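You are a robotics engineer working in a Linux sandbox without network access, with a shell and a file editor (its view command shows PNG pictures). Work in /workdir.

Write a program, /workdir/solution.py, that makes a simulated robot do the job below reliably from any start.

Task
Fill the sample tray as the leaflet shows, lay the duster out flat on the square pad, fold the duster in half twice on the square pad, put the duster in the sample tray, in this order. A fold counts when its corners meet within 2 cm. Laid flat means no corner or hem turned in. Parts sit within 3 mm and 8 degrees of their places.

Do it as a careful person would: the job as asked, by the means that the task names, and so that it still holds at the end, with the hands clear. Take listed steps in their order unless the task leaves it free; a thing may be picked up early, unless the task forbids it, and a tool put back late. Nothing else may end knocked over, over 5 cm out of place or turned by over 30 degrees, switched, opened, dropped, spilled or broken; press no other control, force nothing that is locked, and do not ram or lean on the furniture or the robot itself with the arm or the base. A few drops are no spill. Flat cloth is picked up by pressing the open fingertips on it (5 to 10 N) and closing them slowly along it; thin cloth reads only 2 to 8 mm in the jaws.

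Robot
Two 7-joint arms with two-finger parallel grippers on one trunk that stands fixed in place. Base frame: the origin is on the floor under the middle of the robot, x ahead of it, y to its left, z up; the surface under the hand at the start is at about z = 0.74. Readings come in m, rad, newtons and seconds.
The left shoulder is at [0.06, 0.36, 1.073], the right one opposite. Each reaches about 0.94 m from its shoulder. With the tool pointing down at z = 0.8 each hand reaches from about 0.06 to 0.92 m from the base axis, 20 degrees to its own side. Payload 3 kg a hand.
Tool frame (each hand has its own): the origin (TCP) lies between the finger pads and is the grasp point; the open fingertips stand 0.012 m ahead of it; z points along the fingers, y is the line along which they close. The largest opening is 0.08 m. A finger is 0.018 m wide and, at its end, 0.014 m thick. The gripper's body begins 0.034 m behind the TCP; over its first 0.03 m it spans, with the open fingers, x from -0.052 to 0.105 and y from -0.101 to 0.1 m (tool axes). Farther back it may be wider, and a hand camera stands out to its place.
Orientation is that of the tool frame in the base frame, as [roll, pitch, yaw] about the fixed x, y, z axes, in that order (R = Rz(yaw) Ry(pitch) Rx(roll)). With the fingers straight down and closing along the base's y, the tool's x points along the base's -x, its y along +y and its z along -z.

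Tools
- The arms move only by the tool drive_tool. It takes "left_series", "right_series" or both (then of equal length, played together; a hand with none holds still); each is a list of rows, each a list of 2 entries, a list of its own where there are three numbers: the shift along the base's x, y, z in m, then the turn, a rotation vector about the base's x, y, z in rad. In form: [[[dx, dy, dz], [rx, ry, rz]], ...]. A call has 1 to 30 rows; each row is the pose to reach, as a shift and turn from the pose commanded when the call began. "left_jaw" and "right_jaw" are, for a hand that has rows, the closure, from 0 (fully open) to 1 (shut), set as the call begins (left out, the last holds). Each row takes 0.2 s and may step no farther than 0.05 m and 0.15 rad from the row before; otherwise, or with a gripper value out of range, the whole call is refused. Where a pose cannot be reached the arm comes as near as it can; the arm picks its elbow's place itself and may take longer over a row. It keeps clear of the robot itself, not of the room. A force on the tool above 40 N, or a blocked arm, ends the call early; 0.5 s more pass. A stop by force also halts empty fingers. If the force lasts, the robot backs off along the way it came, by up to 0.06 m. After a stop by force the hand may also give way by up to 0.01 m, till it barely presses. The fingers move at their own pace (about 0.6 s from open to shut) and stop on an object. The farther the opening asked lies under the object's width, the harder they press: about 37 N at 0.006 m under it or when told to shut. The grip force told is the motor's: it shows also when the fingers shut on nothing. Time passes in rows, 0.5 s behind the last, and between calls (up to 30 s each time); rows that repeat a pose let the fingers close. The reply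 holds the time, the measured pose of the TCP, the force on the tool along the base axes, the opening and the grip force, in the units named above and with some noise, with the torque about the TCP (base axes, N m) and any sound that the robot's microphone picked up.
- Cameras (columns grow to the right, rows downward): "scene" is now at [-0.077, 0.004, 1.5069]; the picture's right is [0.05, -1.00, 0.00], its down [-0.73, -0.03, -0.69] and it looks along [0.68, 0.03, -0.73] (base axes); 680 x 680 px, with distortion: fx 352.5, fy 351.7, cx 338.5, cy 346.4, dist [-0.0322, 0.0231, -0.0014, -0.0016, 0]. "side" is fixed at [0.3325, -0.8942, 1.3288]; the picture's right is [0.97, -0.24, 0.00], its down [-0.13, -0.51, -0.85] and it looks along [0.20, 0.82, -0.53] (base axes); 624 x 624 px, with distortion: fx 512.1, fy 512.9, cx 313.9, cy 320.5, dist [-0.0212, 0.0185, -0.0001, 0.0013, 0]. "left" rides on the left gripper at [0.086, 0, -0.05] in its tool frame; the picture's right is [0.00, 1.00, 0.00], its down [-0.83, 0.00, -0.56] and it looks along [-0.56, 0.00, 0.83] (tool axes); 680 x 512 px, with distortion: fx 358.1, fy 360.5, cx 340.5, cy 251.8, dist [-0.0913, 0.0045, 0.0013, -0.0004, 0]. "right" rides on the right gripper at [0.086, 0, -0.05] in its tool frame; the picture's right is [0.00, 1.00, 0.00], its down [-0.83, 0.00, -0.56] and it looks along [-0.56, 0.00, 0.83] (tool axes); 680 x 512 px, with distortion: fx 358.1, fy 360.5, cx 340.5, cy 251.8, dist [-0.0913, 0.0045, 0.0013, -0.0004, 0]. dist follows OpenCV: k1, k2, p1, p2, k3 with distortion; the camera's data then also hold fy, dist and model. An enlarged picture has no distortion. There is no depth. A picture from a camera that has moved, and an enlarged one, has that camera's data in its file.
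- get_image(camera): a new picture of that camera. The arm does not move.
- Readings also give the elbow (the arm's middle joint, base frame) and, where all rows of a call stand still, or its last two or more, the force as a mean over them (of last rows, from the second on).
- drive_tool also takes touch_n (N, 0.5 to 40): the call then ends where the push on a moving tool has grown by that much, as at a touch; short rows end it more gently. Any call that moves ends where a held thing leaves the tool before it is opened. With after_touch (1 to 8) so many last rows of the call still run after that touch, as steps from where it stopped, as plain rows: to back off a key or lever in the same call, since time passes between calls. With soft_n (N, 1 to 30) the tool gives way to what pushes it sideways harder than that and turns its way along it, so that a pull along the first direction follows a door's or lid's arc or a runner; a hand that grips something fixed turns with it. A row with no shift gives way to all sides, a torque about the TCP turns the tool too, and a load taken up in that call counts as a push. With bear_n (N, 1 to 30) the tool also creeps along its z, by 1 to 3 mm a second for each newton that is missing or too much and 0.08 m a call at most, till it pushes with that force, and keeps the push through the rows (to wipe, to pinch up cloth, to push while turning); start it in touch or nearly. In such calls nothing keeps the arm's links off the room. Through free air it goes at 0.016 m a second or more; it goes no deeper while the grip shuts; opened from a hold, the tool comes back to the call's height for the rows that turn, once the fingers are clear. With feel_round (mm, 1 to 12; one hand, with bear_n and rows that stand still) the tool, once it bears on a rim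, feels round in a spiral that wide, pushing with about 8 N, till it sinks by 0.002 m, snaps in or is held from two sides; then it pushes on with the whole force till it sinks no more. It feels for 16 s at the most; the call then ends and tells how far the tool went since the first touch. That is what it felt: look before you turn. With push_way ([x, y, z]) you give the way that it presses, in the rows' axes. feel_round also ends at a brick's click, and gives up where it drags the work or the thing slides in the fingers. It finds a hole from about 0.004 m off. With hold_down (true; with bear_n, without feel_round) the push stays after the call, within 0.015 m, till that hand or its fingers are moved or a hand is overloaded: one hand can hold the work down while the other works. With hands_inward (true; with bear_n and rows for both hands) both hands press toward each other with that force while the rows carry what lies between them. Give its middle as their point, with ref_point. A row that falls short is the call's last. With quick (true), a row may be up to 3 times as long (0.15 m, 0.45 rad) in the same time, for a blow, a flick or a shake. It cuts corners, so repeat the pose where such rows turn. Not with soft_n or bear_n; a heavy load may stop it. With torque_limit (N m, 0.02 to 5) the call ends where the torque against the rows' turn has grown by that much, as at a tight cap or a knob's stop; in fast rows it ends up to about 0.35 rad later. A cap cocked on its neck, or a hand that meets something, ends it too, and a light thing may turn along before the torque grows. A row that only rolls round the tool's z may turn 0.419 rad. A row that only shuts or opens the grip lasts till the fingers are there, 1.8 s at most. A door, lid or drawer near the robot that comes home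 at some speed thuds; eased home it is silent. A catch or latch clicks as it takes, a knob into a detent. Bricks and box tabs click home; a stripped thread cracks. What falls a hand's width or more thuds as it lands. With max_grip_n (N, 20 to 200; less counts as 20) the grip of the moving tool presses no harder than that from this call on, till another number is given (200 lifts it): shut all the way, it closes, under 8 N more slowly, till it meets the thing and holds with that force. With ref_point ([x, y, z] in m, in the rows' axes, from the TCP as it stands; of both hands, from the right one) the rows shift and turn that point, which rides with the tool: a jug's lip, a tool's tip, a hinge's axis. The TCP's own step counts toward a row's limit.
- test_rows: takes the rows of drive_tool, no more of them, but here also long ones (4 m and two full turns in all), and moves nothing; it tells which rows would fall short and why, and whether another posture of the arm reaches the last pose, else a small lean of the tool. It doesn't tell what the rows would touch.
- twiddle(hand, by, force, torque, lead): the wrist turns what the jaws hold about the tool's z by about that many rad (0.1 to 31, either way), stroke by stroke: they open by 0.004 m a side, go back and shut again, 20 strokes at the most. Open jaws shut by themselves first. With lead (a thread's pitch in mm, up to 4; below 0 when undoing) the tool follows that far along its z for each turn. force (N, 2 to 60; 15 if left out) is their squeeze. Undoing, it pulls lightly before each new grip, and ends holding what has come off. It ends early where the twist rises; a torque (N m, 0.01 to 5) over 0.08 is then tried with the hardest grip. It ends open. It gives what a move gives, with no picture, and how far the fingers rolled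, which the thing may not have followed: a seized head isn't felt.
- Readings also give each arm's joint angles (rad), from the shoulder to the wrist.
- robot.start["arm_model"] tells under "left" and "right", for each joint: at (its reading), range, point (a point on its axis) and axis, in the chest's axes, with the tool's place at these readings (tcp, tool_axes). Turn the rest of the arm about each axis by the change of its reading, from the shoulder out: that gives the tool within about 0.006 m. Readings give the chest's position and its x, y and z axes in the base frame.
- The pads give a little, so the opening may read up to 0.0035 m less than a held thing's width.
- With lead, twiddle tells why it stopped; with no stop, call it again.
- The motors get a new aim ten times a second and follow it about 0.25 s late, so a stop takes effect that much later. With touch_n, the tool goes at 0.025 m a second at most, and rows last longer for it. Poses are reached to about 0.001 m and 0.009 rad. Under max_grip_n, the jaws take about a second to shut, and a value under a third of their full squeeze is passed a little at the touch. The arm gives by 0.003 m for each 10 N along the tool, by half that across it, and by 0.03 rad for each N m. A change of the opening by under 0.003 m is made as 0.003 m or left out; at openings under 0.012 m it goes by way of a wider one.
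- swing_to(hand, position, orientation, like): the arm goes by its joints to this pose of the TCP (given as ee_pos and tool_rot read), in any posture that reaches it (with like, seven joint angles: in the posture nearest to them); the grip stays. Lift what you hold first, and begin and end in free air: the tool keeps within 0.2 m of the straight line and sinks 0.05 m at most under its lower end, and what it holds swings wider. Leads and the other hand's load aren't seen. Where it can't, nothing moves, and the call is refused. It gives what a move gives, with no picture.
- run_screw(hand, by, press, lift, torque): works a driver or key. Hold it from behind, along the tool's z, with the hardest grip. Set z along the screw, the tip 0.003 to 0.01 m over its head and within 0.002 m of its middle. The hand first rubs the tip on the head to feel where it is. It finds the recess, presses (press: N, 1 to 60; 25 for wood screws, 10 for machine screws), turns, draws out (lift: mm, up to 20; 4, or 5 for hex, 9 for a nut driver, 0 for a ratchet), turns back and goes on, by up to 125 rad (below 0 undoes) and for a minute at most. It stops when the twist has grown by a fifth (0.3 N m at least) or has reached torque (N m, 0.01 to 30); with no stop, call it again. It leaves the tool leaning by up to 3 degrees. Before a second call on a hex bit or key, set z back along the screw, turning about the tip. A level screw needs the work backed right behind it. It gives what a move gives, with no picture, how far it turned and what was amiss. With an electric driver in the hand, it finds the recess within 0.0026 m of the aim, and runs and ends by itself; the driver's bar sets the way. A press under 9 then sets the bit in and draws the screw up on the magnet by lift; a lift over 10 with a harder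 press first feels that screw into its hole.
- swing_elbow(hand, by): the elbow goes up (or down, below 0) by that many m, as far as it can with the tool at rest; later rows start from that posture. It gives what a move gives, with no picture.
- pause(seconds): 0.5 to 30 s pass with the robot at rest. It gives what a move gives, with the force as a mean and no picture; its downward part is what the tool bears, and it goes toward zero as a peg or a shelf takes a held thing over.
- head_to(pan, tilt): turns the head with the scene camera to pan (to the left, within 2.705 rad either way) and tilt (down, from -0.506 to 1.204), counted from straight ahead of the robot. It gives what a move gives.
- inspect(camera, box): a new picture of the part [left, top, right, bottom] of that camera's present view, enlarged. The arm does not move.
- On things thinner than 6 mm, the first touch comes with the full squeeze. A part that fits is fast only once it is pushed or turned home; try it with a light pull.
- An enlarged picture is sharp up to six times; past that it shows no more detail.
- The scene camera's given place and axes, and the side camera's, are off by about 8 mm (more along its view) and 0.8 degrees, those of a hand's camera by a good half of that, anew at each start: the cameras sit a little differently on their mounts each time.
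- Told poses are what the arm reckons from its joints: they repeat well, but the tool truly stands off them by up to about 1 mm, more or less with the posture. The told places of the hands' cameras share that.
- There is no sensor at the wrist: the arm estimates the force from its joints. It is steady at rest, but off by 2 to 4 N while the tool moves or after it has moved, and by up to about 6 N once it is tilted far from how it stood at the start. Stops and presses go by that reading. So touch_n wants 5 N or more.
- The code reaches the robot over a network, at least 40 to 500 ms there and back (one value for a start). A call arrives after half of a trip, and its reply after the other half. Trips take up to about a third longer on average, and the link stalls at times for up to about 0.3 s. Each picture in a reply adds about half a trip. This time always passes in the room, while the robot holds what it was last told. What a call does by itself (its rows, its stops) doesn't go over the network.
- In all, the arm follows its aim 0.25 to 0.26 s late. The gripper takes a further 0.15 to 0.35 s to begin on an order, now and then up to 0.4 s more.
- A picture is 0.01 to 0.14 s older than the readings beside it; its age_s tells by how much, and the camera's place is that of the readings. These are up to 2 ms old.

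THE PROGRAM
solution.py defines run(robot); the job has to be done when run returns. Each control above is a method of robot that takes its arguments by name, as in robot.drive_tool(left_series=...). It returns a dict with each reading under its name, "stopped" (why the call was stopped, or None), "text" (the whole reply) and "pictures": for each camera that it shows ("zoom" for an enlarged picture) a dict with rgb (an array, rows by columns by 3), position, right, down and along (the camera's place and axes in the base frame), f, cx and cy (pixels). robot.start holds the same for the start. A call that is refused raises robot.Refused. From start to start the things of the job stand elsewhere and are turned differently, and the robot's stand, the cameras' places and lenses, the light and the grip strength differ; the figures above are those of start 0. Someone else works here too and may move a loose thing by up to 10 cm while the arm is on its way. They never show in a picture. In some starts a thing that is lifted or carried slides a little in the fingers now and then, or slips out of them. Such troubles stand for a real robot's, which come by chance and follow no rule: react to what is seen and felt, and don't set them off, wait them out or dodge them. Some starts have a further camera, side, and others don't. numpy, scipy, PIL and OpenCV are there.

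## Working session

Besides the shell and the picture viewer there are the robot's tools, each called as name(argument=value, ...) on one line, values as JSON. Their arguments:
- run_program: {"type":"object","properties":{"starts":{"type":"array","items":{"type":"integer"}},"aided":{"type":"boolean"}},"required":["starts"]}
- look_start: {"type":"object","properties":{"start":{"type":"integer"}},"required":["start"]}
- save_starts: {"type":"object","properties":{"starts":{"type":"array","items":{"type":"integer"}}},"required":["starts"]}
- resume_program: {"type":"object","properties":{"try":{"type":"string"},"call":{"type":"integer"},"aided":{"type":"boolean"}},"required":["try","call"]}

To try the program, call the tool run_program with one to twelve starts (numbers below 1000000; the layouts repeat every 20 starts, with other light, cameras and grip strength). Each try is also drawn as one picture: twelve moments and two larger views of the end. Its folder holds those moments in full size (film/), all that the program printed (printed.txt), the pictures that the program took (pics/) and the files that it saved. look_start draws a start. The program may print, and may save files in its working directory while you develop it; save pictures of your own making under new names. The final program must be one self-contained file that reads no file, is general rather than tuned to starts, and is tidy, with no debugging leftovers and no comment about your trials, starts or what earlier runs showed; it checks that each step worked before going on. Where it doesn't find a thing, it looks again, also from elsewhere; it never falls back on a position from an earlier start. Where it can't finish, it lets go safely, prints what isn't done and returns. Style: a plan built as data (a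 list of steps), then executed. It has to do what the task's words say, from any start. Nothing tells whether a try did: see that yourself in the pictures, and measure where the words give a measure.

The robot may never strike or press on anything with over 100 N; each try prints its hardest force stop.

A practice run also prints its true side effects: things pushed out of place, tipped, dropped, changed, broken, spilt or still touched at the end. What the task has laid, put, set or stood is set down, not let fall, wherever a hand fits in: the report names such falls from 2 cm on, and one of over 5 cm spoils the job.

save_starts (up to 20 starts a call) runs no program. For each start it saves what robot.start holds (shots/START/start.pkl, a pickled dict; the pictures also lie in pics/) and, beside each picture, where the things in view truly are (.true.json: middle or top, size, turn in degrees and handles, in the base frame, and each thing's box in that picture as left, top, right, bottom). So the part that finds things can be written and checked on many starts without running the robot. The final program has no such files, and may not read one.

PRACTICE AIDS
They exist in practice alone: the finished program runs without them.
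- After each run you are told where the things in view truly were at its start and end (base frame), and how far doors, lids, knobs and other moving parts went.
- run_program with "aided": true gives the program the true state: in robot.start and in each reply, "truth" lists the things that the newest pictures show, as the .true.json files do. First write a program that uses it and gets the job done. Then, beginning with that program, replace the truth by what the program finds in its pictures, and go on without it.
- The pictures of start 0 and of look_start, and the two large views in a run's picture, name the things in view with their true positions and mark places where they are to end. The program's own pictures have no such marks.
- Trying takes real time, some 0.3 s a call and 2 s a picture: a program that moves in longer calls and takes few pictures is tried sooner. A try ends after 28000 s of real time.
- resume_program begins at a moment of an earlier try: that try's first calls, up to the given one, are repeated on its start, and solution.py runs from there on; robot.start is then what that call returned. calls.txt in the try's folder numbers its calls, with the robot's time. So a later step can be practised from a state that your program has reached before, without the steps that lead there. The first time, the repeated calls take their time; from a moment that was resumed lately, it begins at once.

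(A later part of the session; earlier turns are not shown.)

```bash
cd /workdir; cat src/a_base.py src/g_cloth.py
```

```text
"""Fill the sample tray, lay the duster flat, fold it twice and put it in the tray."""
from collections import namedtuple
from itertools import product

import cv2
import numpy as np
from scipy import ndimage, optimize
from scipy.spatial.transform import Rotation

HANDS = ("left", "right")
SHOULDER = {"left": np.array([0.06, 0.36, 1.073]), "right": np.array([0.06, -0.36, 1.073])}
OUTWARD = {"left": 1, "right": -1}
MAX_OPENING = 0.08
FINGERTIP = 0.012
CAMERA_MOUNT = np.array([0.086, 0.0, -0.05])
CAMERA_TILT = np.arctan2(0.563, 0.8265)
FINGERS_DOWN = Rotation.from_matrix(np.diag([-1.0, 1.0, -1.0]))
UP = np.array([0.0, 0.0, 1.0])
TABLE_Z = 0.74


class Trouble(Exception):
    """A step did not work out."""


# ---------------------------------------------------------------- geometry

def unit(v):
    v = np.asarray(v, float)
    return v / max(np.linalg.norm(v), 1e-12)


def heading(angle):
    return np.array([np.cos(angle), np.sin(angle)])


def bearing(v):
    return float(np.arctan2(v[1], v[0]))


def normal(v):
    return np.array([-v[1], v[0]])


def distance(a, b):
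    return float(np.linalg.norm(np.asarray(a) - np.asarray(b)))


def nearest_angle(angle, to, period=2 * np.pi):
    return (angle - to + period / 2) % period - period / 2 + to


def at_height(xy, z):
    xy = np.asarray(xy, float)[..., :2]
    return np.concatenate([xy, np.broadcast_to(z, xy.shape[:-1])[..., None]], -1)


def placed(points, frame):
    """Points of a thing's own frame in the base frame; frame is (x, y, yaw)."""
    c, s = np.cos(frame[2]), np.sin(frame[2])
    return np.asarray(points, float) @ np.array([[c, s], [-s, c]]) + np.asarray(frame[:2])


def within(frame, points):
    """Points of the base frame in a thing's own frame."""
    return placed(np.asarray(points)[..., :2] - frame[:2], (0, 0, -frame[2]))


class Pose(namedtuple("Pose", "position yaw lean")):
    """A tool pose: yaw 0 has the camera toward the robot, lean is the way the wrist is tipped (rad)."""

    def __new__(cls, position, yaw=0.0, lean=(0.0, 0.0)):
        return super().__new__(cls, np.array(position, float), float(yaw), np.array(lean, float))

    @property
    def rotation(self):
        tip = Rotation.from_rotvec([-self.lean[1], self.lean[0], 0.0])
        return tip * Rotation.from_euler("z", self.yaw) * FINGERS_DOWN

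    def at(self, position):
        return Pose(position, self.yaw, self.lean)

    def shifted(self, shift):
        return self.at(self.position + shift)

    def level(self, z):
        return self.at(at_height(self.position, z))

    def toward(self, other, part):
        return Pose(*(a + (b - a) * part for a, b in zip(self, other)))


def easy_yaw(hand, position):
    """The yaw in the middle of the wrist's range at this place."""
    return bearing(np.asarray(position)[:2] - SHOULDER[hand][:2]) - OUTWARD[hand] * np.pi / 4


def arm_span(hand, pose):
    """How far the wrist's middle stands from the shoulder."""
    tilt = np.linalg.norm(pose.lean)
    axis = np.array([*(pose.lean * np.sinc(tilt / np.pi)), np.cos(tilt)])
    flange = pose.position + 0.207 * axis - SHOULDER[hand]
    along = flange @ axis
    return float(np.hypot(np.linalg.norm(flange - along * axis) - 0.088, along))


def in_reach(hand, pose):
    return 0.215 < arm_span(hand, pose) < 0.704 and abs(pose.yaw - easy_yaw(hand, pose.position)) < 2.65


def eased(hand, pose, axis=None, most=0.8):
    """The pose, leaned as little as it takes to come within reach (only along axis, if given), or None."""
    way = unit(SHOULDER[hand][:2] - pose.position[:2]) if axis is None else axis
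    leaned = (Pose(pose.position, pose.yaw, pose.lean + way * amount * sign)
              for amount in np.arange(0, most + 0.01, 0.02) for sign in (1, -1))
    return next((option for option in leaned if in_reach(hand, option)), None)


def in_steps(stations, step, turn):
    """Stations (each with a pose for every moving hand), with others put between them to keep the steps small."""
    rows = stations[:1]
    for goals in stations[1:]:
        legs = list(zip(rows[-1], goals))
        count = max(1, *(int(np.ceil(max(distance(a.position, b.position) / step,
                                         np.hypot(a.yaw - b.yaw, distance(a.lean, b.lean)) / turn))) for a, b in legs))
        rows += [[a.toward(b, (i + 1) / count) for a, b in legs] for i in range(count)]
    return rows


def looking_pose(target, height, yaw=0.0, slant=0.0):
    """The pose from which a hand's camera looks at target, slant rad off the vertical."""
    pose = Pose(target, yaw, heading(yaw) * (CAMERA_TILT - slant))
    along = pose.rotation.apply([-np.sin(CAMERA_TILT), 0.0, np.cos(CAMERA_TILT)])
    return pose.shifted(-along * height - pose.rotation.apply(CAMERA_MOUNT))


# ---------------------------------------------------------------- pictures

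class View:
    """A picture with its camera; error is the mount's shift and turn in the camera's own axes."""

    def __init__(self, picture, error=np.zeros(6)):
        self.picture = picture
        self.rgb = picture["rgb"]
        axes = np.column_stack([picture["right"], picture["down"], picture["along"]])
        self.position = np.asarray(picture["position"]) + axes @ error[:3]
        self.axes = axes @ Rotation.from_rotvec(error[3:]).as_matrix()
        self.focus = np.array([picture["f"], picture.get("fy", picture["f"])])
        self.middle = np.array([picture["cx"], picture["cy"]])
        self.dist = np.asarray(picture.get("dist", np.zeros(5)), float)
        self.size = np.array(self.rgb.shape[1::-1])

    def _distort(self, q):
        k1, k2, p1, p2, k3 = self.dist
        x, y = q[..., 0], q[..., 1]
        r2 = np.minimum(x * x + y * y, 3.0)
        gain = 1 + r2 * (k1 + r2 * (k2 + r2 * k3))
        return np.stack([x * gain + 2 * p1 * x * y + p2 * (r2 + 2 * x * x),
                         y * gain + 2 * p2 * x * y + p1 * (r2 + 2 * y * y)], -1)

    def project(self, points):
        local = (np.asarray(points, float) - self.position) @ self.axes
        return self._distort(local[..., :2] / np.maximum(local[..., 2:], 1e-4)) * self.focus + self.middle

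    def on_plane(self, pixels, z):
        seen = (np.asarray(pixels, float) - self.middle) / self.focus
        q = seen.copy()
        for _ in range(12):
            q += seen - self._distort(q)
        rays = at_height(q, 1.0) @ self.axes.T
        return self.position[:2] + rays[..., :2] * ((z - self.position[2]) / rays[..., 2:])

    def shows(self, points, margin=2):
        pixels = self.project(points)
        return np.all((pixels >= margin) & (pixels <= self.size - 1 - margin), -1)

    def sample(self, points, image=None):
        """The picture's values at a grid (rows, columns, 3) of points."""
        pixels = self.project(points).clip(-9, 4000).astype(np.float32)
        image = self.rgb.astype(np.float32) if image is None else image
        return cv2.remap(image, pixels[..., 0], pixels[..., 1], cv2.INTER_LINEAR, borderMode=cv2.BORDER_REPLICATE)


class Grid:
    """A map of a level plane: rows run along x, columns along y."""

    def __init__(self, middle, half, cell):
        self.cell = cell
        self.origin = np.asarray(middle, float)[:2] - half
        self.shape = tuple(np.round(2 * np.broadcast_to(half, 2) / cell).astype(int) + 1)

    def points(self, z):
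        return at_height(self.place(np.moveaxis(np.indices(self.shape), 0, -1)), z)

    def place(self, index):
        return self.origin + np.asarray(index) * self.cell

    def index(self, xy):
        return (np.asarray(xy)[..., :2] - self.origin) / self.cell


# ---------------------------------------------------------------- the robot

class Body:
    """The robot's controls in terms of poses, with its newest readings."""

    def __init__(self, robot):
        self.robot = robot
        self.readings = dict(robot.start)
        self.pictures = dict(robot.start["pictures"])
        self.camera_error = {camera: np.zeros(6) for camera in HANDS + ("scene",)}

    def call(self, control, **arguments):
        try:
            reply = getattr(self.robot, control)(**arguments)
        except self.robot.Refused as refusal:
            raise Trouble(f"{control} was refused: {refusal}") from refusal
        self.readings.update(reply)
        return reply

    def pose(self, hand):
        position = self.readings[hand + "_ee_pos"]
        rotation = Rotation.from_euler("xyz", self.readings[hand + "_tool_rot"])
        wrist = -rotation.apply(UP)
        lean = unit(wrist[:2]) * np.arccos(np.clip(wrist[2], -1, 1))
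        twist = Pose(position, 0.0, lean).rotation.inv() * rotation
        return Pose(position, nearest_angle(-twist.as_rotvec()[2], easy_yaw(hand, position)), lean)

    def opening(self, hand):
        return self.readings[hand + "_opening"]

    def force(self, hand):
        return np.array(self.readings[hand + "_wrist_force"])

    def drive(self, routes, step=0.045, opening=None, settle=0, **options):
        """Take each hand through its list of poses, leaned where the reach asks for it; tells whether it got there."""
        hands = list(routes)
        start = [self.pose(hand) for hand in hands]
        rows = [[eased(hand, pose) or pose for hand, pose in zip(hands, row)]
                for row in in_steps([start, *zip(*routes.values())], step, 0.12)[1:]]
        rows = in_steps([start] + rows + rows[-1:] * settle, 0.049, 0.128)
        for first in range(0, len(rows) - 1, 30):
            part, arguments = rows[first + 1:first + 31], dict(options)
            for hand, origin, poses in zip(hands, rows[first], zip(*part)):
                arguments[hand + "_series"] = [[(pose.position - origin.position).tolist(),
                                                (pose.rotation * origin.rotation.inv()).as_rotvec().tolist()]
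                                               for pose in poses]
                if opening is not None and first == 0:
                    arguments[hand + "_jaw"] = 1 - opening / MAX_OPENING
            stopped = self.call("drive_tool", **arguments)["stopped"]
            if stopped or any(distance(self.pose(hand).position, goal.position) > 0.012
                              for hand, goal in zip(hands, part[-1])):
                return False
        return True

    def move(self, hand, *poses, **options):
        return self.drive({hand: poses}, **options)

    def stay(self, hands, rows=1, opening=None, **options):
        """Stand still while the fingers move or the tool bears down."""
        for hand in hands:
            options[hand + "_series"] = [[[0.0] * 3, [0.0] * 3]] * rows
            if opening is not None:
                options[hand + "_jaw"] = 1 - opening / MAX_OPENING
        return self.call("drive_tool", **options)

    def view(self, camera):
        self.pictures[camera] = self.call("get_image", camera=camera)["pictures"][camera]
        return View(self.pictures[camera], self.camera_error[camera])

    def camera(self, camera):
        """The camera as it stands now, with its last picture."""
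        picture = dict(self.pictures[camera])
        if camera in HANDS:
            pose = self.pose(camera)
            sine, cosine = np.sin(CAMERA_TILT), np.cos(CAMERA_TILT)
            right, down, along = pose.rotation.apply([[0, 1, 0], [-cosine, 0, -sine], [-sine, 0, cosine]])
            picture.update(position=pose.position + pose.rotation.apply(CAMERA_MOUNT),
                           right=right, down=down, along=along)
        return View(picture, self.camera_error[camera])

    def close_up(self, camera, point, radius):
        """An enlarged picture of what lies within radius of point."""
        now = self.camera(camera)
        zoom = np.clip(now.size[1] * distance(point, now.position) / (2 * radius * now.focus[0]), 1.05, 5.9)
        half = now.size / zoom / 2
        middle = np.clip(now.project(point), half, now.size - half)
        box = [int(v) for v in np.concatenate([middle - half, middle + half])]
        return View(self.call("inspect", camera=camera, box=box)["pictures"]["zoom"], self.camera_error[camera])


# ---------------------------------------------------------------- handling the duster

PRESS_Z = TABLE_Z + 0.020
HOVER_Z = TABLE_Z + 0.060
X, Y = np.eye(2)

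# inset: from the cloth's edge to the middle between the fingers; least: the opening that shows a good hold.
Pinch = namedtuple("Pinch", "opening inset force least")
HEAP_PINCH = Pinch(opening=0.035, inset=0.014, force=8, least=0.0008)
EDGE_PINCH = Pinch(opening=0.032, inset=0.009, force=7, least=0.0008)
RIDGE_PINCH = Pinch(opening=0.040, inset=0.022, force=8, least=0.0008)
DOUBLE_RIDGE_PINCH = Pinch(opening=0.062, inset=0.060, force=12, least=0.0026)
PACKET_PINCH = Pinch(opening=0.046, inset=0.016, force=12, least=0.0026)

# length: of the cloth under the hands; travel: of the hands as they come down; low, lean: how they end.
Landing = namedtuple("Landing", "length travel low lean")
SHEET_LANDING = Landing(length=0.256, travel=0.31, low=0.033, lean=0.38)
SPREAD_LANDING = Landing(length=0.23, travel=0.27, low=0.033, lean=0.3)
FOLD_LANDING = Landing(length=0.122, travel=0.15, low=0.028, lean=0.35)


def home(job):
    """The frame in which the duster is to lie: on the pad, a little toward where both hands work best."""
    return np.array([*placed((np.clip(0.55 - job.pad[0], -0.01, 0.01), 0.0), job.pad), job.pad[2]])


def workable(job, hand, pose, opening):
    """The pose, tilted into reach with the fingertips level; None if it is out of reach or close to other things."""
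    pose = eased(hand, pose, heading(pose.yaw), most=0.4)
    apart = pose and box_gap(job.tray, TRAY_HALF, pose.position) > 0.025 + opening / 2
    return pose if apart and clearance(job, pose, opening, None) > 0 else None


def one_hand(hand, place, closing, like=None):
    """A pose at place whose fingers close along a direction."""
    like = easy_yaw(hand, place) if like is None else like
    return Pose(at_height(place, PRESS_Z), nearest_angle(bearing(closing) + np.pi / 2, like, np.pi))


def in_line(middle, along, span, z=PRESS_Z):
    """Poses for both hands, back to back and span apart along a direction that runs from the right to the left one."""
    yaw = nearest_angle(bearing(along), np.pi / 2)
    return {hand: Pose(at_height(middle + along * OUTWARD[hand] * span / 2, z), yaw - np.pi * (hand == "left"))
            for hand in HANDS}


def by_hand(stations):
    return {hand: [station[hand] for station in stations] for hand in stations[0]}


def hand_span(job):
    return distance(*(job.body.pose(hand).position for hand in HANDS))


def holds(job, hand, least=0.0008):
    return least < job.body.opening(hand) < 0.02


def press(job, poses, opening, force, slant=None):
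    """Bring the fingertips down on the cloth; with slant, they stroke onto it along that shift (one for each hand)."""
    slant = slant or dict.fromkeys(poses, np.zeros(2))
    stations = [{hand: pose.shifted(at_height(-slant[hand] * back, high)) for hand, pose in poses.items()}
                for back, high in ((1.0, 0.045), (1.0, 0.012), (0.3, 0.004), (0.0, 0.0))]
    rise(job, poses, HOVER_Z)
    if not (job.body.drive(by_hand(stations[:1]), opening=opening) and job.body.drive(by_hand(stations[1:]), step=0.017)):
        raise Trouble("the hands cannot get down to the duster")
    job.body.stay(poses, 7, bear_n=force)


def pinch(job, poses, how):
    """Press the open fingertips on the cloth and close them slowly along it."""
    body, poses = job.body, {hand: workable(job, hand, pose, how.opening) for hand, pose in poses.items()}
    if not all(poses.values()):
        raise Trouble("the duster cannot be pinched where it lies")
    press(job, poses, how.opening, how.force)
    body.stay(poses, 3, opening=0.0, bear_n=how.force)
    body.drive({hand: [body.pose(hand).shifted(UP * 0.012)] for hand in poses}, step=0.006, opening=0.0)
    if not all(holds(job, hand, how.least) for hand in poses):
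        raise Trouble("the pinch did not take the cloth")


def carry(job, stations, step=0.03, settle=0):
    """Move the hands that hold the cloth."""
    if not job.body.drive(by_hand(stations), step=step, settle=settle):
        raise Trouble("the duster slipped or the hands were stopped")
    if not all(holds(job, hand) for hand in stations[0]):
        raise Trouble("the duster slipped")


def land(job, lifted, ends, way, how):
    """Lift the cloth till it hangs, then draw it out along a direction, shallow at first so that no hem turns under."""
    def station(part, high):
        return {hand: Pose(at_height(pose.position[:2] + way * how.travel * (part - 1), TABLE_Z + high),
                           pose.yaw, way * how.lean * max(part, 0)) for hand, pose in ends.items()}

    carry(job, [lifted, station(-0.05, how.length + 0.025)], settle=3)
    carry(job, [station(part, how.length - (how.length - how.low) * part ** 2) for part in np.linspace(0, 1, 9)], 0.025)


def drag(job, ends, force=4):
    """Move the hands that press on the cloth."""
    job.body.drive({hand: [pose.level(job.body.pose(hand).position[2])] for hand, pose in ends.items()},
                   step=0.015, bear_n=force)
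    rise(job, ends, HOVER_Z)


def let_go(job, hands, opening=0.035):
    job.body.stay(hands, 2, opening=opening)
    rise(job, hands, HOVER_Z + 0.01)


def lay_aside(job):
    """After a mishap: lower what is still held onto the pad and let go."""
    holding = [hand for hand in HANDS if holds(job, hand)]
    routes = {hand: [job.body.pose(hand)] for hand in holding}
    if len(holding) == 1 and routes[holding[0]][0].position[2] > HOVER_Z:
        pose = routes[holding[0]][0]
        park(job, *set(HANDS) - set(holding))
        routes[holding[0]] = [pose.at(at_height(job.pad + [0, 0.03, 0], pose.position[2]))]
    if holding:
        job.body.drive({hand: poses + [poses[-1].level(min(poses[-1].position[2], TABLE_Z + 0.04))]
                        for hand, poses in routes.items()}, step=0.03)
        let_go(job, holding)
    rise(job, HANDS, HOVER_Z)


# ---------------------------------------------------------------- opening the duster out

def hem_spots(shape):
    """Indices into the outline that are likely to lie on a hem, a little way from a corner; the likeliest first."""
    options = []
    for corner, way in product(shape.corners, (1, -1)):
        straight = distance(shape.straight_from(corner, way, 0.006), corner.place)
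        along = np.clip(straight - 0.015, 0.045, 0.075)
        worth = corner.clean + 4 * min(straight, 0.09) - (straight > DUSTER_SIDE)
        options.append((-worth, int(corner.index + way * along / shape.STEP) % len(shape.points)))
    return [index for _, index in sorted(options)] + list(range(0, len(shape.points), 20))


def lift_and_trail(job, shape, attempt):
    """Hang the duster from the left hand and lay it down in a trail, whose tip is a corner."""
    poses = [one_hand("left", shape.points[i] + shape.inward(i) * HEAP_PINCH.inset, shape.inward(i))
             for i in hem_spots(shape)]
    poses = [pose for pose in poses if workable(job, "left", pose, HEAP_PINCH.opening)]
    if not poses:
        raise Trouble("the duster is out of reach")
    pose = poses[attempt // 2 % min(3, len(poses))]
    pinch(job, {"left": pose}, HEAP_PINCH)
    x, y = np.clip(job.pad[0] - 0.05, 0.43, 0.52), job.pad[1]
    yaw = nearest_angle(-np.pi / 2, pose.yaw)
    carry(job, [{"left": station} for station in (
        Pose(at_height((pose.position[:2] + shape.middle) / 2, TABLE_Z + 0.21), pose.yaw),
        Pose(at_height(shape.middle, TABLE_Z + 0.41), pose.yaw), Pose([x, y - 0.09, TABLE_Z + 0.41], yaw))],
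        step=0.04, settle=3)
    carry(job, [{"left": Pose([x, y + aside, TABLE_Z + high], yaw)}
                for aside, high in ((-0.08, 0.35), (0.03, 0.29), (0.26, 0.07), (0.32, 0.045))])


def spread_across(job):
    """Take the trail's tip too, stretch the duster between the hands and lay it down so that a hem faces the robot."""
    held = job.body.pose("left").position[:2]
    view = look_from(job, "right", looking_pose(at_height(held - [0, 0.27], TABLE_Z), 0.30, np.pi / 2, 0.35))
    shape = duster_shape(view, held - [0, 0.2], 0.25)
    if shape is None:
        raise Trouble("the duster's trail is not in sight")
    tip = shape.points[np.argmax(np.linalg.norm(shape.points - held, axis=1))]
    inward = unit(shape.points[np.linalg.norm(shape.points - tip, axis=1) < 0.04].mean(0) - tip)
    pose = one_hand("right", tip + inward * 0.018, normal(inward), np.pi / 2)
    pinch(job, {"right": pose}, HEAP_PINCH)
    way, end = heading(-0.4), np.array([max(job.pad[0] + 0.04, 0.62), job.pad[1] + 0.05])
    start, span = end - way * SPREAD_LANDING.travel, max(distance(held, pose.position[:2]) - 0.02, 0.16)
    carry(job, [{hand: job.body.pose(hand).level(TABLE_Z + 0.13) for hand in HANDS},
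                in_line(start, normal(way), span, TABLE_Z + 0.26)])
    job.body.drive(by_hand([in_line(start, normal(way), 0.40, TABLE_Z + 0.26)]), step=0.005, touch_n=5)
    span = hand_span(job) - 0.008
    land(job, in_line(start, normal(way), span, TABLE_Z + 0.26), in_line(end, normal(way), span), way, SPREAD_LANDING)
    let_go(job, HANDS)
    return end - way * 0.09


def best_edge(job, shape):
    """Poses for pinching the straight edge that is most likely a whole hem, and its inward way; or None."""
    options = []
    for corner, way, turn in product(shape.corners, (1, -1), (1, -1)):
        end = shape.straight_from(corner, way)
        length, along = distance(end, corner.place), unit(end - corner.place)
        partners = [other.clean for other in shape.corners if distance(other.place, end) < 0.02]
        is_hem = corner.clean > 0.25 and length > 0.17 or partners and 0.23 < length < DUSTER_SIDE + 0.005
        inward = normal(along) * way
        poses = in_line((corner.place + end) / 2 + inward * EDGE_PINCH.inset, along * turn, length - 0.028)
        if is_hem and along[1] * turn > (0.5 if length < 0.24 else 0.25) and \
                all(workable(job, hand, pose, EDGE_PINCH.opening) for hand, pose in poses.items()):
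            worth = length + 0.1 * (corner.clean + max(partners, default=0)) + 0.03 * along[1] * turn
            options.append((worth, poses, inward))
    return max(options, key=lambda option: option[0])[1:] if options else None


def lay_out(job, poses, inward):
    """Lift the duster by an edge and draw it down onto the pad, the other side up, which undoes the pinch's crease."""
    pinch(job, poses, EDGE_PINCH)
    right, left = (poses[hand].position[:2] for hand in ("right", "left"))
    along, span, travel = unit(left - right), distance(left, right), SHEET_LANDING.travel
    way = X * np.sign(inward @ -normal(along))
    start = np.clip(home(job)[:2] + way * (0.125 - travel), [0.31, -np.inf], [0.82, np.inf])
    land(job, in_line((left + right) / 2 + inward * 0.05, along, span, TABLE_Z + 0.2),
         in_line(start + way * travel, Y, span), way, SHEET_LANDING)
    let_go(job, HANDS)


# ---------------------------------------------------------------- smoothing the duster

def inside(shape, spot, depth=0.016):
    """A spot of the shape's frame, drawn toward the middle till it lies on the cloth."""
    return next((spot * part for part in np.arange(1, 0.3, -0.03)
                 if shape.depth(placed(spot * part, shape.frame)) > depth), spot * 0.3)


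def comb(job, shape, goal):
    """Draw the duster forward or back by its two leading corners, which unrolls what is turned under behind."""
    way = np.sign(goal[0] - shape.frame[0]) or 1.0
    short = DUSTER_SIDE / 2 - shape.half
    spots = {hand: inside(shape, (shape.half - 0.024) * [way, OUTWARD[hand]]) for hand in HANDS}
    starts = {hand: Pose(at_height(placed(spot, shape.frame), PRESS_Z), -OUTWARD[hand] * np.pi / 2 + shape.frame[2])
              for hand, spot in spots.items()}
    wider = np.clip(short[1], 0.0, 0.010) + 0.001
    ends = {hand: Pose(at_height(placed(spot + [way * short[0], OUTWARD[hand] * wider], goal), PRESS_Z),
                       -OUTWARD[hand] * np.pi / 2 + goal[2]) for hand, spot in spots.items()}
    if min(box_gap(job.tray, TRAY_HALF, pose.position) for pose in starts.values()) < 0.03:
        raise Trouble("the duster lies too close to the tray")
    press(job, starts, 0.0, 4, {hand: np.array([way * 0.035, OUTWARD[hand] * 0.02]) for hand in HANDS})
    drag(job, ends)


def draw_sideways(job, shape, goal):
    """Draw the duster left or right by its leading edge."""
    way = np.sign(goal[1] - shape.frame[1]) or 1.0
    spot = Y * way * (shape.half[1] - 0.03)
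    start = Pose(at_height(placed(spot, shape.frame), PRESS_Z), shape.frame[2] - np.pi / 2)
    end = Pose(at_height(placed(Y * way * (DUSTER_SIDE / 2 - 0.03), goal), PRESS_Z), goal[2] - np.pi / 2)
    if box_gap(job.tray, TRAY_HALF, start.position) < 0.03:
        raise Trouble("the duster lies too close to the tray")
    press(job, {"left": start}, MAX_OPENING, 5)
    drag(job, {"left": end}, 5)


def brush(job, shape, axis):
    """Sweep the fingertips outward over two opposite edges, just above the cloth, which turns hems out."""
    for way, share in product((1, -1), (1, -1)):
        out = placed(axis * way, (0, 0, shape.frame[2]))
        edge = placed(axis * way * shape.half + normal(axis) * share * (shape.half @ np.abs(normal(axis)) - 0.062), shape.frame)
        start, end = (one_hand("left", edge + out * ahead, normal(out), -0.8) for ahead in (-0.06, 0.03))
        end = eased("left", end, heading(end.yaw), 0.4)
        if end and clearance(job, end, MAX_OPENING, None) > 0.002:
            start = end.at(start.position)
            job.body.move("left", start.level(HOVER_Z), opening=MAX_OPENING)
            job.body.move("left", start, end, end.level(HOVER_Z), step=0.02)


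def iron_corners(job, shape):
    """Stroke each blunt corner outward, just above the cloth, and press its crease flat."""
    for way, tip in zip(SQUARE, shape.tips):
        corner, out = placed(way * shape.half, shape.frame), unit(placed(way, (0, 0, shape.frame[2])))
        end = eased("left", one_hand("left", corner - out * 0.012, out))
        if tip.clean < 0.55 and end and workable(job, "left", end, 0.0):
            start = end.at(at_height(corner - out * (0.045 + 2 * max(0.0, -shape.depth(corner))), PRESS_Z + 0.003))
            press(job, {"left": start}, 0.0, 4)
            z = job.body.pose("left").position[2] + 0.003
            job.body.move("left", start.level(z), end.level(z), step=0.01)
            job.body.stay(["left"], 7, bear_n=10)
            job.body.move("left", end.shifted(at_height(out * 0.004, 0.045)))


def comb_lengthwise(job, shape):
    comb(job, shape, home(job) + [0.07 if job.pad[0] < 0.57 else -0.065, 0, 0])


def comb_sideways(job, shape):
    draw_sideways(job, shape, home(job) + [0, 0.07, 0])


def brush_lengthwise(job, shape):
    brush(job, shape, X)


def brush_sideways(job, shape):
    brush(job, shape, Y)


def is_flat(shape):
    """Whether the outline is the whole square, with sharp corners and straight hems."""
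    return (shape.spread > 0.955 and shape.sides.min() > DUSTER_SIDE - 0.011 and shape.notch < 0.011
            and min(tip.clean for tip in shape.tips) > 0.35)


def is_squarish(shape):
    return shape.spread > 0.8 and shape.spread * DUSTER_SIDE ** 2 > 0.88 * 4 * shape.half.prod()


def on_pad(job, shape):
    return box_gap(job.pad, PAD_HALF, shape.points).max() < -0.003


def next_smoothing(shape, done):
    """The smoothing move that this shape calls for, the least tried one first."""
    short = shape.sides < DUSTER_SIDE - 0.009
    lengthwise, sideways = short[[0, 2]].any() or not short.any(), short[[1, 3]].any() or not short.any()
    blunt = min(tip.clean for tip in shape.tips) < 0.45 and shape.spread > 0.92
    moves = [move for move, wanted in ((iron_corners, blunt), (comb_lengthwise, lengthwise), (comb_sideways, sideways),
                                       (brush_lengthwise, lengthwise), (brush_sideways, sideways)) if wanted]
    return min(moves, key=done.count)


def lay_flat(job):
    """Open the duster out and smooth it till it lies flat on the pad."""
    near, smoothed, layings, trails = spot_duster(job), [], 0, 0
    for _ in range(45):
        shape = look_at_duster(job, near)
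        near, off = job.pad[:2], shape.frame - home(job)
        if is_flat(shape) and on_pad(job, shape):
            return
        try:
            if is_squarish(shape) and abs(off[1]) > max(abs(off[0]), 0.03):
                draw_sideways(job, shape, home(job))
            elif is_squarish(shape) and (is_flat(shape) or abs(off[0]) > 0.04):
                comb(job, shape, home(job))
            elif is_squarish(shape) and len(smoothed) < 5:
                smoothed.append(next_smoothing(shape, smoothed))
                print('  DO', smoothed[-1].__name__)
                smoothed[-1](job, shape)
            elif layings < (4 if shape.spread > 0.62 else 1) and (edge := best_edge(job, shape)):
                smoothed, layings = [], layings + 1
                print('  DO lay')
                lay_out(job, *edge)
            else:
                smoothed, layings, trails = [], 0, trails + 1
                print('  DO trail')
                lift_and_trail(job, shape, trails - 1)
                near = spread_across(job)
        except Trouble as trouble:
            print("Laying the duster out:", trouble)
            lay_aside(job)
    raise Trouble("it will not lie flat")
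```

```bash
cd /workdir; cat src/f_shape.py src/h_fold.py; cat dev/devlib.py
```

```text
# ---------------------------------------------------------------- seeing the duster

DUSTER_SIDE = 0.267
DUSTER_HUE = np.radians(54)
CLOTH_Z = TABLE_Z + 0.004
FINGERS_ROW, FINGERS_GAP = 0.70, (0.30, 0.68)
Corner = namedtuple("Corner", "place inward clean index")


def orange_patch(view, grid, z):
    """The largest patch of the duster's colour on a grid, holes filled."""
    points = grid.points(z)
    colour = lab(cv2.GaussianBlur(view.sample(points), (0, 0), 0.8))
    chroma = (colour[..., 1] + 1j * colour[..., 2]) * np.exp(-1j * DUSTER_HUE)
    mask = (chroma.real - 2 * np.abs(chroma.imag) > 15) & view.shows(points)
    labels, count = ndimage.label(ndimage.binary_opening(ndimage.binary_closing(mask), iterations=2))
    if count == 0:
        return mask & False
    return ndimage.binary_fill_holes(labels == 1 + np.argmax(np.bincount(labels.ravel())[1:]))


def clear_of_fingers(view, points, margin=6):
    """Which points a hand's camera shows beside its own open fingers."""
    column, row = np.moveaxis(view.project(points) / view.size, -1, 0)
    return view.shows(points, margin) & ((row < FINGERS_ROW) | ((column > FINGERS_GAP[0]) & (column < FINGERS_GAP[1])))


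class Shape:
    """The duster's outline seen from above: points anticlockwise, a step apart.

    The tips are in the order near right, far right, far left, near left; the sides right, far, left, near.
    """

    STEP = 0.002

    def __init__(self, mask, grid):
        self.spread = float(mask.sum()) * (grid.cell / DUSTER_SIDE) ** 2
        self.middle = grid.place(np.argwhere(mask).mean(0))
        contour = max(cv2.findContours(np.uint8(mask), cv2.RETR_EXTERNAL, cv2.CHAIN_APPROX_NONE)[0], key=len)
        points = grid.place(ndimage.gaussian_filter1d(contour[:, 0, ::-1].astype(float), 1.5, axis=0, mode="wrap"))
        if cv2.contourArea(np.float32(points), oriented=True) < 0:
            points = points[::-1]
        points = np.vstack([points, points[:1]])
        run = np.r_[0, np.cumsum(np.linalg.norm(np.diff(points, axis=0), axis=1))]
        even = np.arange(0, run[-1], self.STEP)
        self.points = np.column_stack([np.interp(even, run, points[:, i]) for i in range(2)])
        self.corners = self._corners()
        self.frame, self.half = self._rectangle()
        self.tips = [self._tip(placed(way, (0, 0, self.frame[2]))) for way in SQUARE]
        self.sides = np.array([distance(self.tips[i].place, self.tips[(i + 1) % 4].place) for i in range(4)])
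        self.notch = max(-self.depth(point) for point in outline(np.array([tip.place for tip in self.tips]), 20)[0])

    def _rectangle(self):
        """The frame and the half sizes of the smallest rectangle round the outline."""
        middle, _, degrees = cv2.minAreaRect(np.float32(self.points))
        frame = np.array([*middle, nearest_angle(np.radians(degrees), 0, np.pi / 2)])
        return frame, np.abs(within(frame, self.points)).max(0)

    def _tip(self, way):
        """The corner that lies farthest out in a direction."""
        index = int(np.argmax(self.points @ way))
        near = [corner for corner in self.corners if distance(corner.place, self.points[index]) < 0.008]
        return near[0] if near else Corner(self.points[index], -unit(way), 0.0, index)

    def depth(self, place):
        """How far a place lies inside the outline."""
        return cv2.pointPolygonTest(np.float32(self.points * 1000), (place[0] * 1000, place[1] * 1000), True) / 1000

    def stretch(self, index, first, last):
        """The outline's points from first to last m on from an index (back, if below 0)."""
        steps = np.arange(round(abs(first) / self.STEP), round(abs(last) / self.STEP) + 1) * int(np.sign(last))
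        return self.points[(index + steps) % len(self.points)]

    def inward(self, index):
        return normal(unit(self.stretch(index, 0, 0.012)[-1] - self.stretch(index, 0, -0.012)[-1]))

    def _corners(self):
        """The outline's tips; clean is 1 for a sharp right angle between straight sides."""
        ahead, behind = ((np.roll(self.points, k, 0) - self.points) @ [1, 1j] for k in (-12, 12))
        angle = np.angle(behind / ahead) % (2 * np.pi)
        corners = []
        for index in np.flatnonzero((angle < 2.3) & (angle == ndimage.minimum_filter1d(angle, 21, mode="wrap"))):
            sides = [self.stretch(index, 0.008, way * 0.045) for way in (1, -1)]
            lines = [(side.mean(0), unit(side[len(side) // 2:].mean(0) - side[:len(side) // 2].mean(0)))
                     for side in sides]
            wobble = max(np.std(side @ normal(line[1])) for side, line in zip(sides, lines))
            blunt = distance(crossing(*lines), self.points[index])
            askew = np.arcsin(np.clip(lines[0][1] @ lines[1][1], -1, 1))
            clean = np.exp(-(askew / 0.35) ** 2 - (blunt / 0.008) ** 2 - (wobble / 0.0025) ** 2)
            place = crossing(*lines) if blunt < 0.006 else self.points[index]
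            corners.append(Corner(place, unit(lines[0][1] + lines[1][1]), float(clean), int(index)))
        return corners

    def straight_from(self, corner, way, slack=0.012):
        """The far end of the straight stretch of outline that leaves a corner."""
        side = self.stretch(corner.index, 0, way * 1.1 * DUSTER_SIDE) - corner.place
        reach = np.linalg.norm(side, axis=1)
        first = heading(bearing(corner.inward) - way * np.pi / 4)
        good = [i for i in range(10, len(side)) if reach[i] < DUSTER_SIDE + 0.01 and unit(side[i]) @ first > 0.9
                and np.abs(side[:i] @ normal(unit(side[i]))).max() < slack]
        return corner.place + side[max(good, key=lambda i: reach[i], default=10)]


def duster_shape(view, near, half=0.36, z=CLOTH_Z, cell=0.001):
    grid = Grid(near, half, cell)
    mask = orange_patch(view, grid, z)
    return Shape(mask, grid) if mask.sum() * cell ** 2 > 0.0012 else None


def spot_duster(job):
    """Where the duster lies, roughly, by the head's camera."""
    park(job, *HANDS)
    for pan in (0.0, 0.45, -0.45):
        job.body.call("head_to", pan=pan, tilt=0.87)
        shape = duster_shape(job.body.view("scene"), WORK_MIDDLE + [0, 0.2], WORK_HALF, cell=0.003)
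        if shape and shape.spread > 0.08:
            return shape.middle
    raise Trouble("the duster is not in sight")


def look_at_duster(job, near):
    """The duster's whole outline, seen from above by the left camera."""
    for attempt in range(5):
        rise(job, HANDS, TABLE_Z + 0.08)
        yaw = -np.pi / 2 + 0.5 * (attempt % 2)
        pose = looking_pose(at_height(near + heading(yaw) * 0.07, TABLE_Z), 0.45, yaw, 0.15)
        aside = Pose([max(job.pad[0] - 0.08, 0.42), min(job.pad[1], near[1]) - 0.42, 0.95], np.pi / 2)
        if job.body.drive({"left": [pose], "right": [aside]}, opening=MAX_OPENING):
            view = job.body.view("left")
            shape = duster_shape(view, near)
            if shape and shape.spread > 0.08:
                if clear_of_fingers(view, at_height(shape.points, CLOTH_Z)).all():
                    job.duster = shape
                    job.body.robot.seen(shape)
                    return shape
                near = shape.frame[:2]
                continue
        near = spot_duster(job)
    raise Trouble("the duster cannot be seen whole")


# ---------------------------------------------------------------- folding the duster

STRIP = np.array([DUSTER_SIDE / 2, DUSTER_SIDE])
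PACKET = np.array([DUSTER_SIDE / 2, DUSTER_SIDE / 2])


def measures(shape, size, slack=0.013):
    """Whether the outline is that of neatly stacked layers of this length and width."""
    over = 2 * shape.half - size
    return over.max() < slack and over.min() > -0.012 and shape.spread * DUSTER_SIDE ** 2 > 0.9 * size.prod()


def fold_way(job):
    """Which way the first fold comes to lie from its open edges: where the hands have the more room."""
    return 1.0 if job.pad[0] < 0.53 else -1.0


def press_fold(job, hands, way):
    """Let go of a fold, tip it over and press it down."""
    job.body.stay(hands, 2, opening=0.02)
    poses = {hand: job.body.pose(hand) for hand in hands}
    job.body.drive({hand: [Pose(at_height(pose.position[:2] + way * ahead, TABLE_Z + 0.027), pose.yaw)
                           for ahead in (0.012, 0.025)] for hand, pose in poses.items()}, step=0.01)
    job.body.stay(hands, 6, bear_n=6)
    rise(job, hands, HOVER_Z)


def pat_corners(job, hand, shape, z=PRESS_Z):
    """Stroke outward onto the packet's four corners and press them down."""
    way = np.array([-fold_way(job), 1.0])
    pose = Pose(at_height(placed(way * (shape.half - 0.014), shape.frame), z + 0.006), shape.frame[2])
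    press(job, {hand: pose}, 0.0, 10, {hand: way * 0.025})
    rise(job, [hand], HOVER_Z + 0.02)


def fold_once(job):
    """Lift the duster by its middle line, so that the halves hang together, and lay them down."""
    tips = np.array([tip.place for tip in job.duster.tips])
    right, left = tips[:2].mean(0), tips[2:].mean(0)
    line = (left + right) / 2, unit(left - right), distance(left, right) - 2 * RIDGE_PINCH.inset
    pinch(job, in_line(*line), RIDGE_PINCH)
    way = X * fold_way(job)
    land(job, in_line(*line, TABLE_Z + 0.14), in_line(job.pad[:2] + way * 0.075, Y, line[2]), way, FOLD_LANDING)
    press_fold(job, HANDS, way)
    shape = look_at_duster(job, job.pad[:2])
    if not (measures(shape, STRIP) and on_pad(job, shape)):
        raise Trouble("the corners do not meet")


def fold_twice(job):
    """Do the same across the strip, with one hand, so that the second fold faces the tray."""
    shape = job.duster
    spot = X * fold_way(job) * (DOUBLE_RIDGE_PINCH.inset - shape.half[0])
    pose = Pose(at_height(placed(spot, shape.frame), PRESS_Z + 0.002), shape.frame[2])
    pinch(job, {"left": pose}, DOUBLE_RIDGE_PINCH)
    end = Pose(at_height(job.pad[:2] + [0.02, -0.055], PRESS_Z))
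    land(job, {"left": pose.level(TABLE_Z + 0.14)}, {"left": end}, -Y, FOLD_LANDING)
    press_fold(job, ["left"], -Y)
    pat_corners(job, "left", look_at_duster(job, job.pad[:2]))
    shape = look_at_duster(job, job.pad[:2])
    if not (measures(shape, PACKET) and on_pad(job, shape)):
        raise Trouble("the corners do not meet")


def look_in_bay(job):
    bay = placed(BAY_MIDDLE, job.tray)
    view = look_from(job, "right", looking_pose(at_height(bay, TABLE_Z), 0.3, 0.0, 0.15))
    shape = duster_shape(view, bay, 0.25, TRAY_FLOOR_Z + 0.012)
    job.body.robot.seen(shape)
    if not (shape and measures(shape, PACKET, 0.017) and box_gap(bay_frame(job), BAY_HALF, shape.points).max() < 0):
        raise Trouble("it does not lie folded in the bay")
    return shape


def stow(job):
    """Take the packet by its fold, draw it over the tray's wall and lay it in the bay."""
    shape = job.duster
    park(job, "left")
    place = placed((0.0, PACKET_PINCH.inset - shape.half[1]), shape.frame)
    pinch(job, {"right": Pose(at_height(place, PRESS_Z + 0.003), shape.frame[2], -Y * 0.04)}, PACKET_PINCH)
    stations = [Pose(at_height(place - Y * 0.03, TABLE_Z + 0.065), shape.frame[2], -Y * 0.2)]
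    stations += [Pose(at_height(placed(BAY_MIDDLE + Y * aside, job.tray), TABLE_Z + high), job.tray[2], -Y * 0.3)
                 for aside, high in ((0.12, 0.075), (0.04, 0.075), (-0.04, 0.045), (-0.05, 0.032))]
    carry(job, [{"right": station} for station in stations], step=0.02)
    press_fold(job, ["right"], -Y)
    pat_corners(job, "right", look_in_bay(job), PRESS_Z + 0.003)
    look_in_bay(job)

# ======================= development only =======================
import os, pickle, time, traceback
_print = print
_log = []
def print(*a):
    s = ' '.join(str(x) for x in a)
    with open('log.txt', 'a') as f: f.write(s + '\n')
np.set_printoptions(precision=4, suppress=True, linewidth=200)
_KNOWN = ('clock','left_','right_','chest','head pan','left joints','right joints','taken')
class Spy:
    def __init__(s, robot):
        s._r = robot; s.start = robot.start; s.Refused = robot.Refused; s.n = 0; s.truth = robot.start.get('truth'); s.last=dict(robot.start); s.npic=0
    def __getattr__(s, name):
        f = getattr(s._r, name)
        def g(**k):
            try: r = f(**k)
            except s.Refused as e:
                print('   REFUSED', name, e); raise
            s.n += 1
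            s.last.update({a:b for a,b in r.items() if a!='pictures'})
            if r.get('truth'): s.truth = r['truth']
            extra = [l.split('; the commanded')[0] for l in r['text'].split('\n') if not l.startswith(_KNOWN) and 'times; it has' not in l and 'stops so far' not in l]
            hs = [h for h in HANDS if h + '_series' in k]
            opts = {a: (round(b,3) if isinstance(b,float) else b) for a, b in k.items() if 'series' not in a}
            line = f"   [{s.n}] t={s.last['clock']} {name} {opts}"
            if name != 'test_rows':
                for h in hs: line += f" {h[0].upper()}x{len(k[h+'_series'])} {r[h+'_ee_pos']} F{r[h+'_wrist_force']} o={r[h+'_opening']}/{r[h+'_finger_force']}"
            for c, p in r.get('pictures', {}).items():
                pickle.dump(dict(p, rgb=cv2.imencode('.png', p['rgb'])[1], cam=k.get('camera'), truth=s.truth), open(f'p{s.n:03d}.pkl', 'wb'))
            print(line, *extra)
            return r
        return g
    def thing(s, name, key=None):
        for t in s.truth or []:
            if t['name'] == name and (key is None or key in t): return t
    def cloth(s, tag=''):
        t = s.thing('duster')
        if t:
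            c = np.array(t['own_corners'])
            print('  TRUE', tag, 'open', t['lies_open'], 'top', t['top_z'], 'z', [int(round((q[2]-0.74)*1000)) for q in c], 'd', [int(round(1000*distance(c[i], c[j]))) for i, j in ((0,1),(1,2),(2,3),(3,0),(0,2),(1,3))], f'h{1000*max(distance(a[:2],b[:2]) for a in c for b in c):.0f}', t['own_corners'])
        return t
    def seen(s, shape):
        if shape: print(f'  SHAPE [{s.n}] t={s.last["clock"]:.0f} {shape.spread:.3f}', 'size', (shape.half*2000).round().astype(int), 'sides', (shape.sides*1000).round().astype(int), 'clean', [round(t.clean, 1) for t in shape.tips], f'n{shape.notch*1000:.0f}', shape.frame.round(3))
        s.cloth()
def dev(fn):
    def run(robot):
        t0 = time.time()
        try: fn(Spy(robot))
        except Exception:
            print(traceback.format_exc()); _print('EXC', traceback.format_exc()[-300:])
        print('real', time.time() - t0)
    return run

def variant(options):
    for i in range(99):
        try: os.mkdir(f'/tmp/var/{i}'); break
        except FileExistsError: pass
    print('NOTE variant', i, options[i % len(options)], os.getcwd(), time.strftime('%T')); return options[i % len(options)]
```

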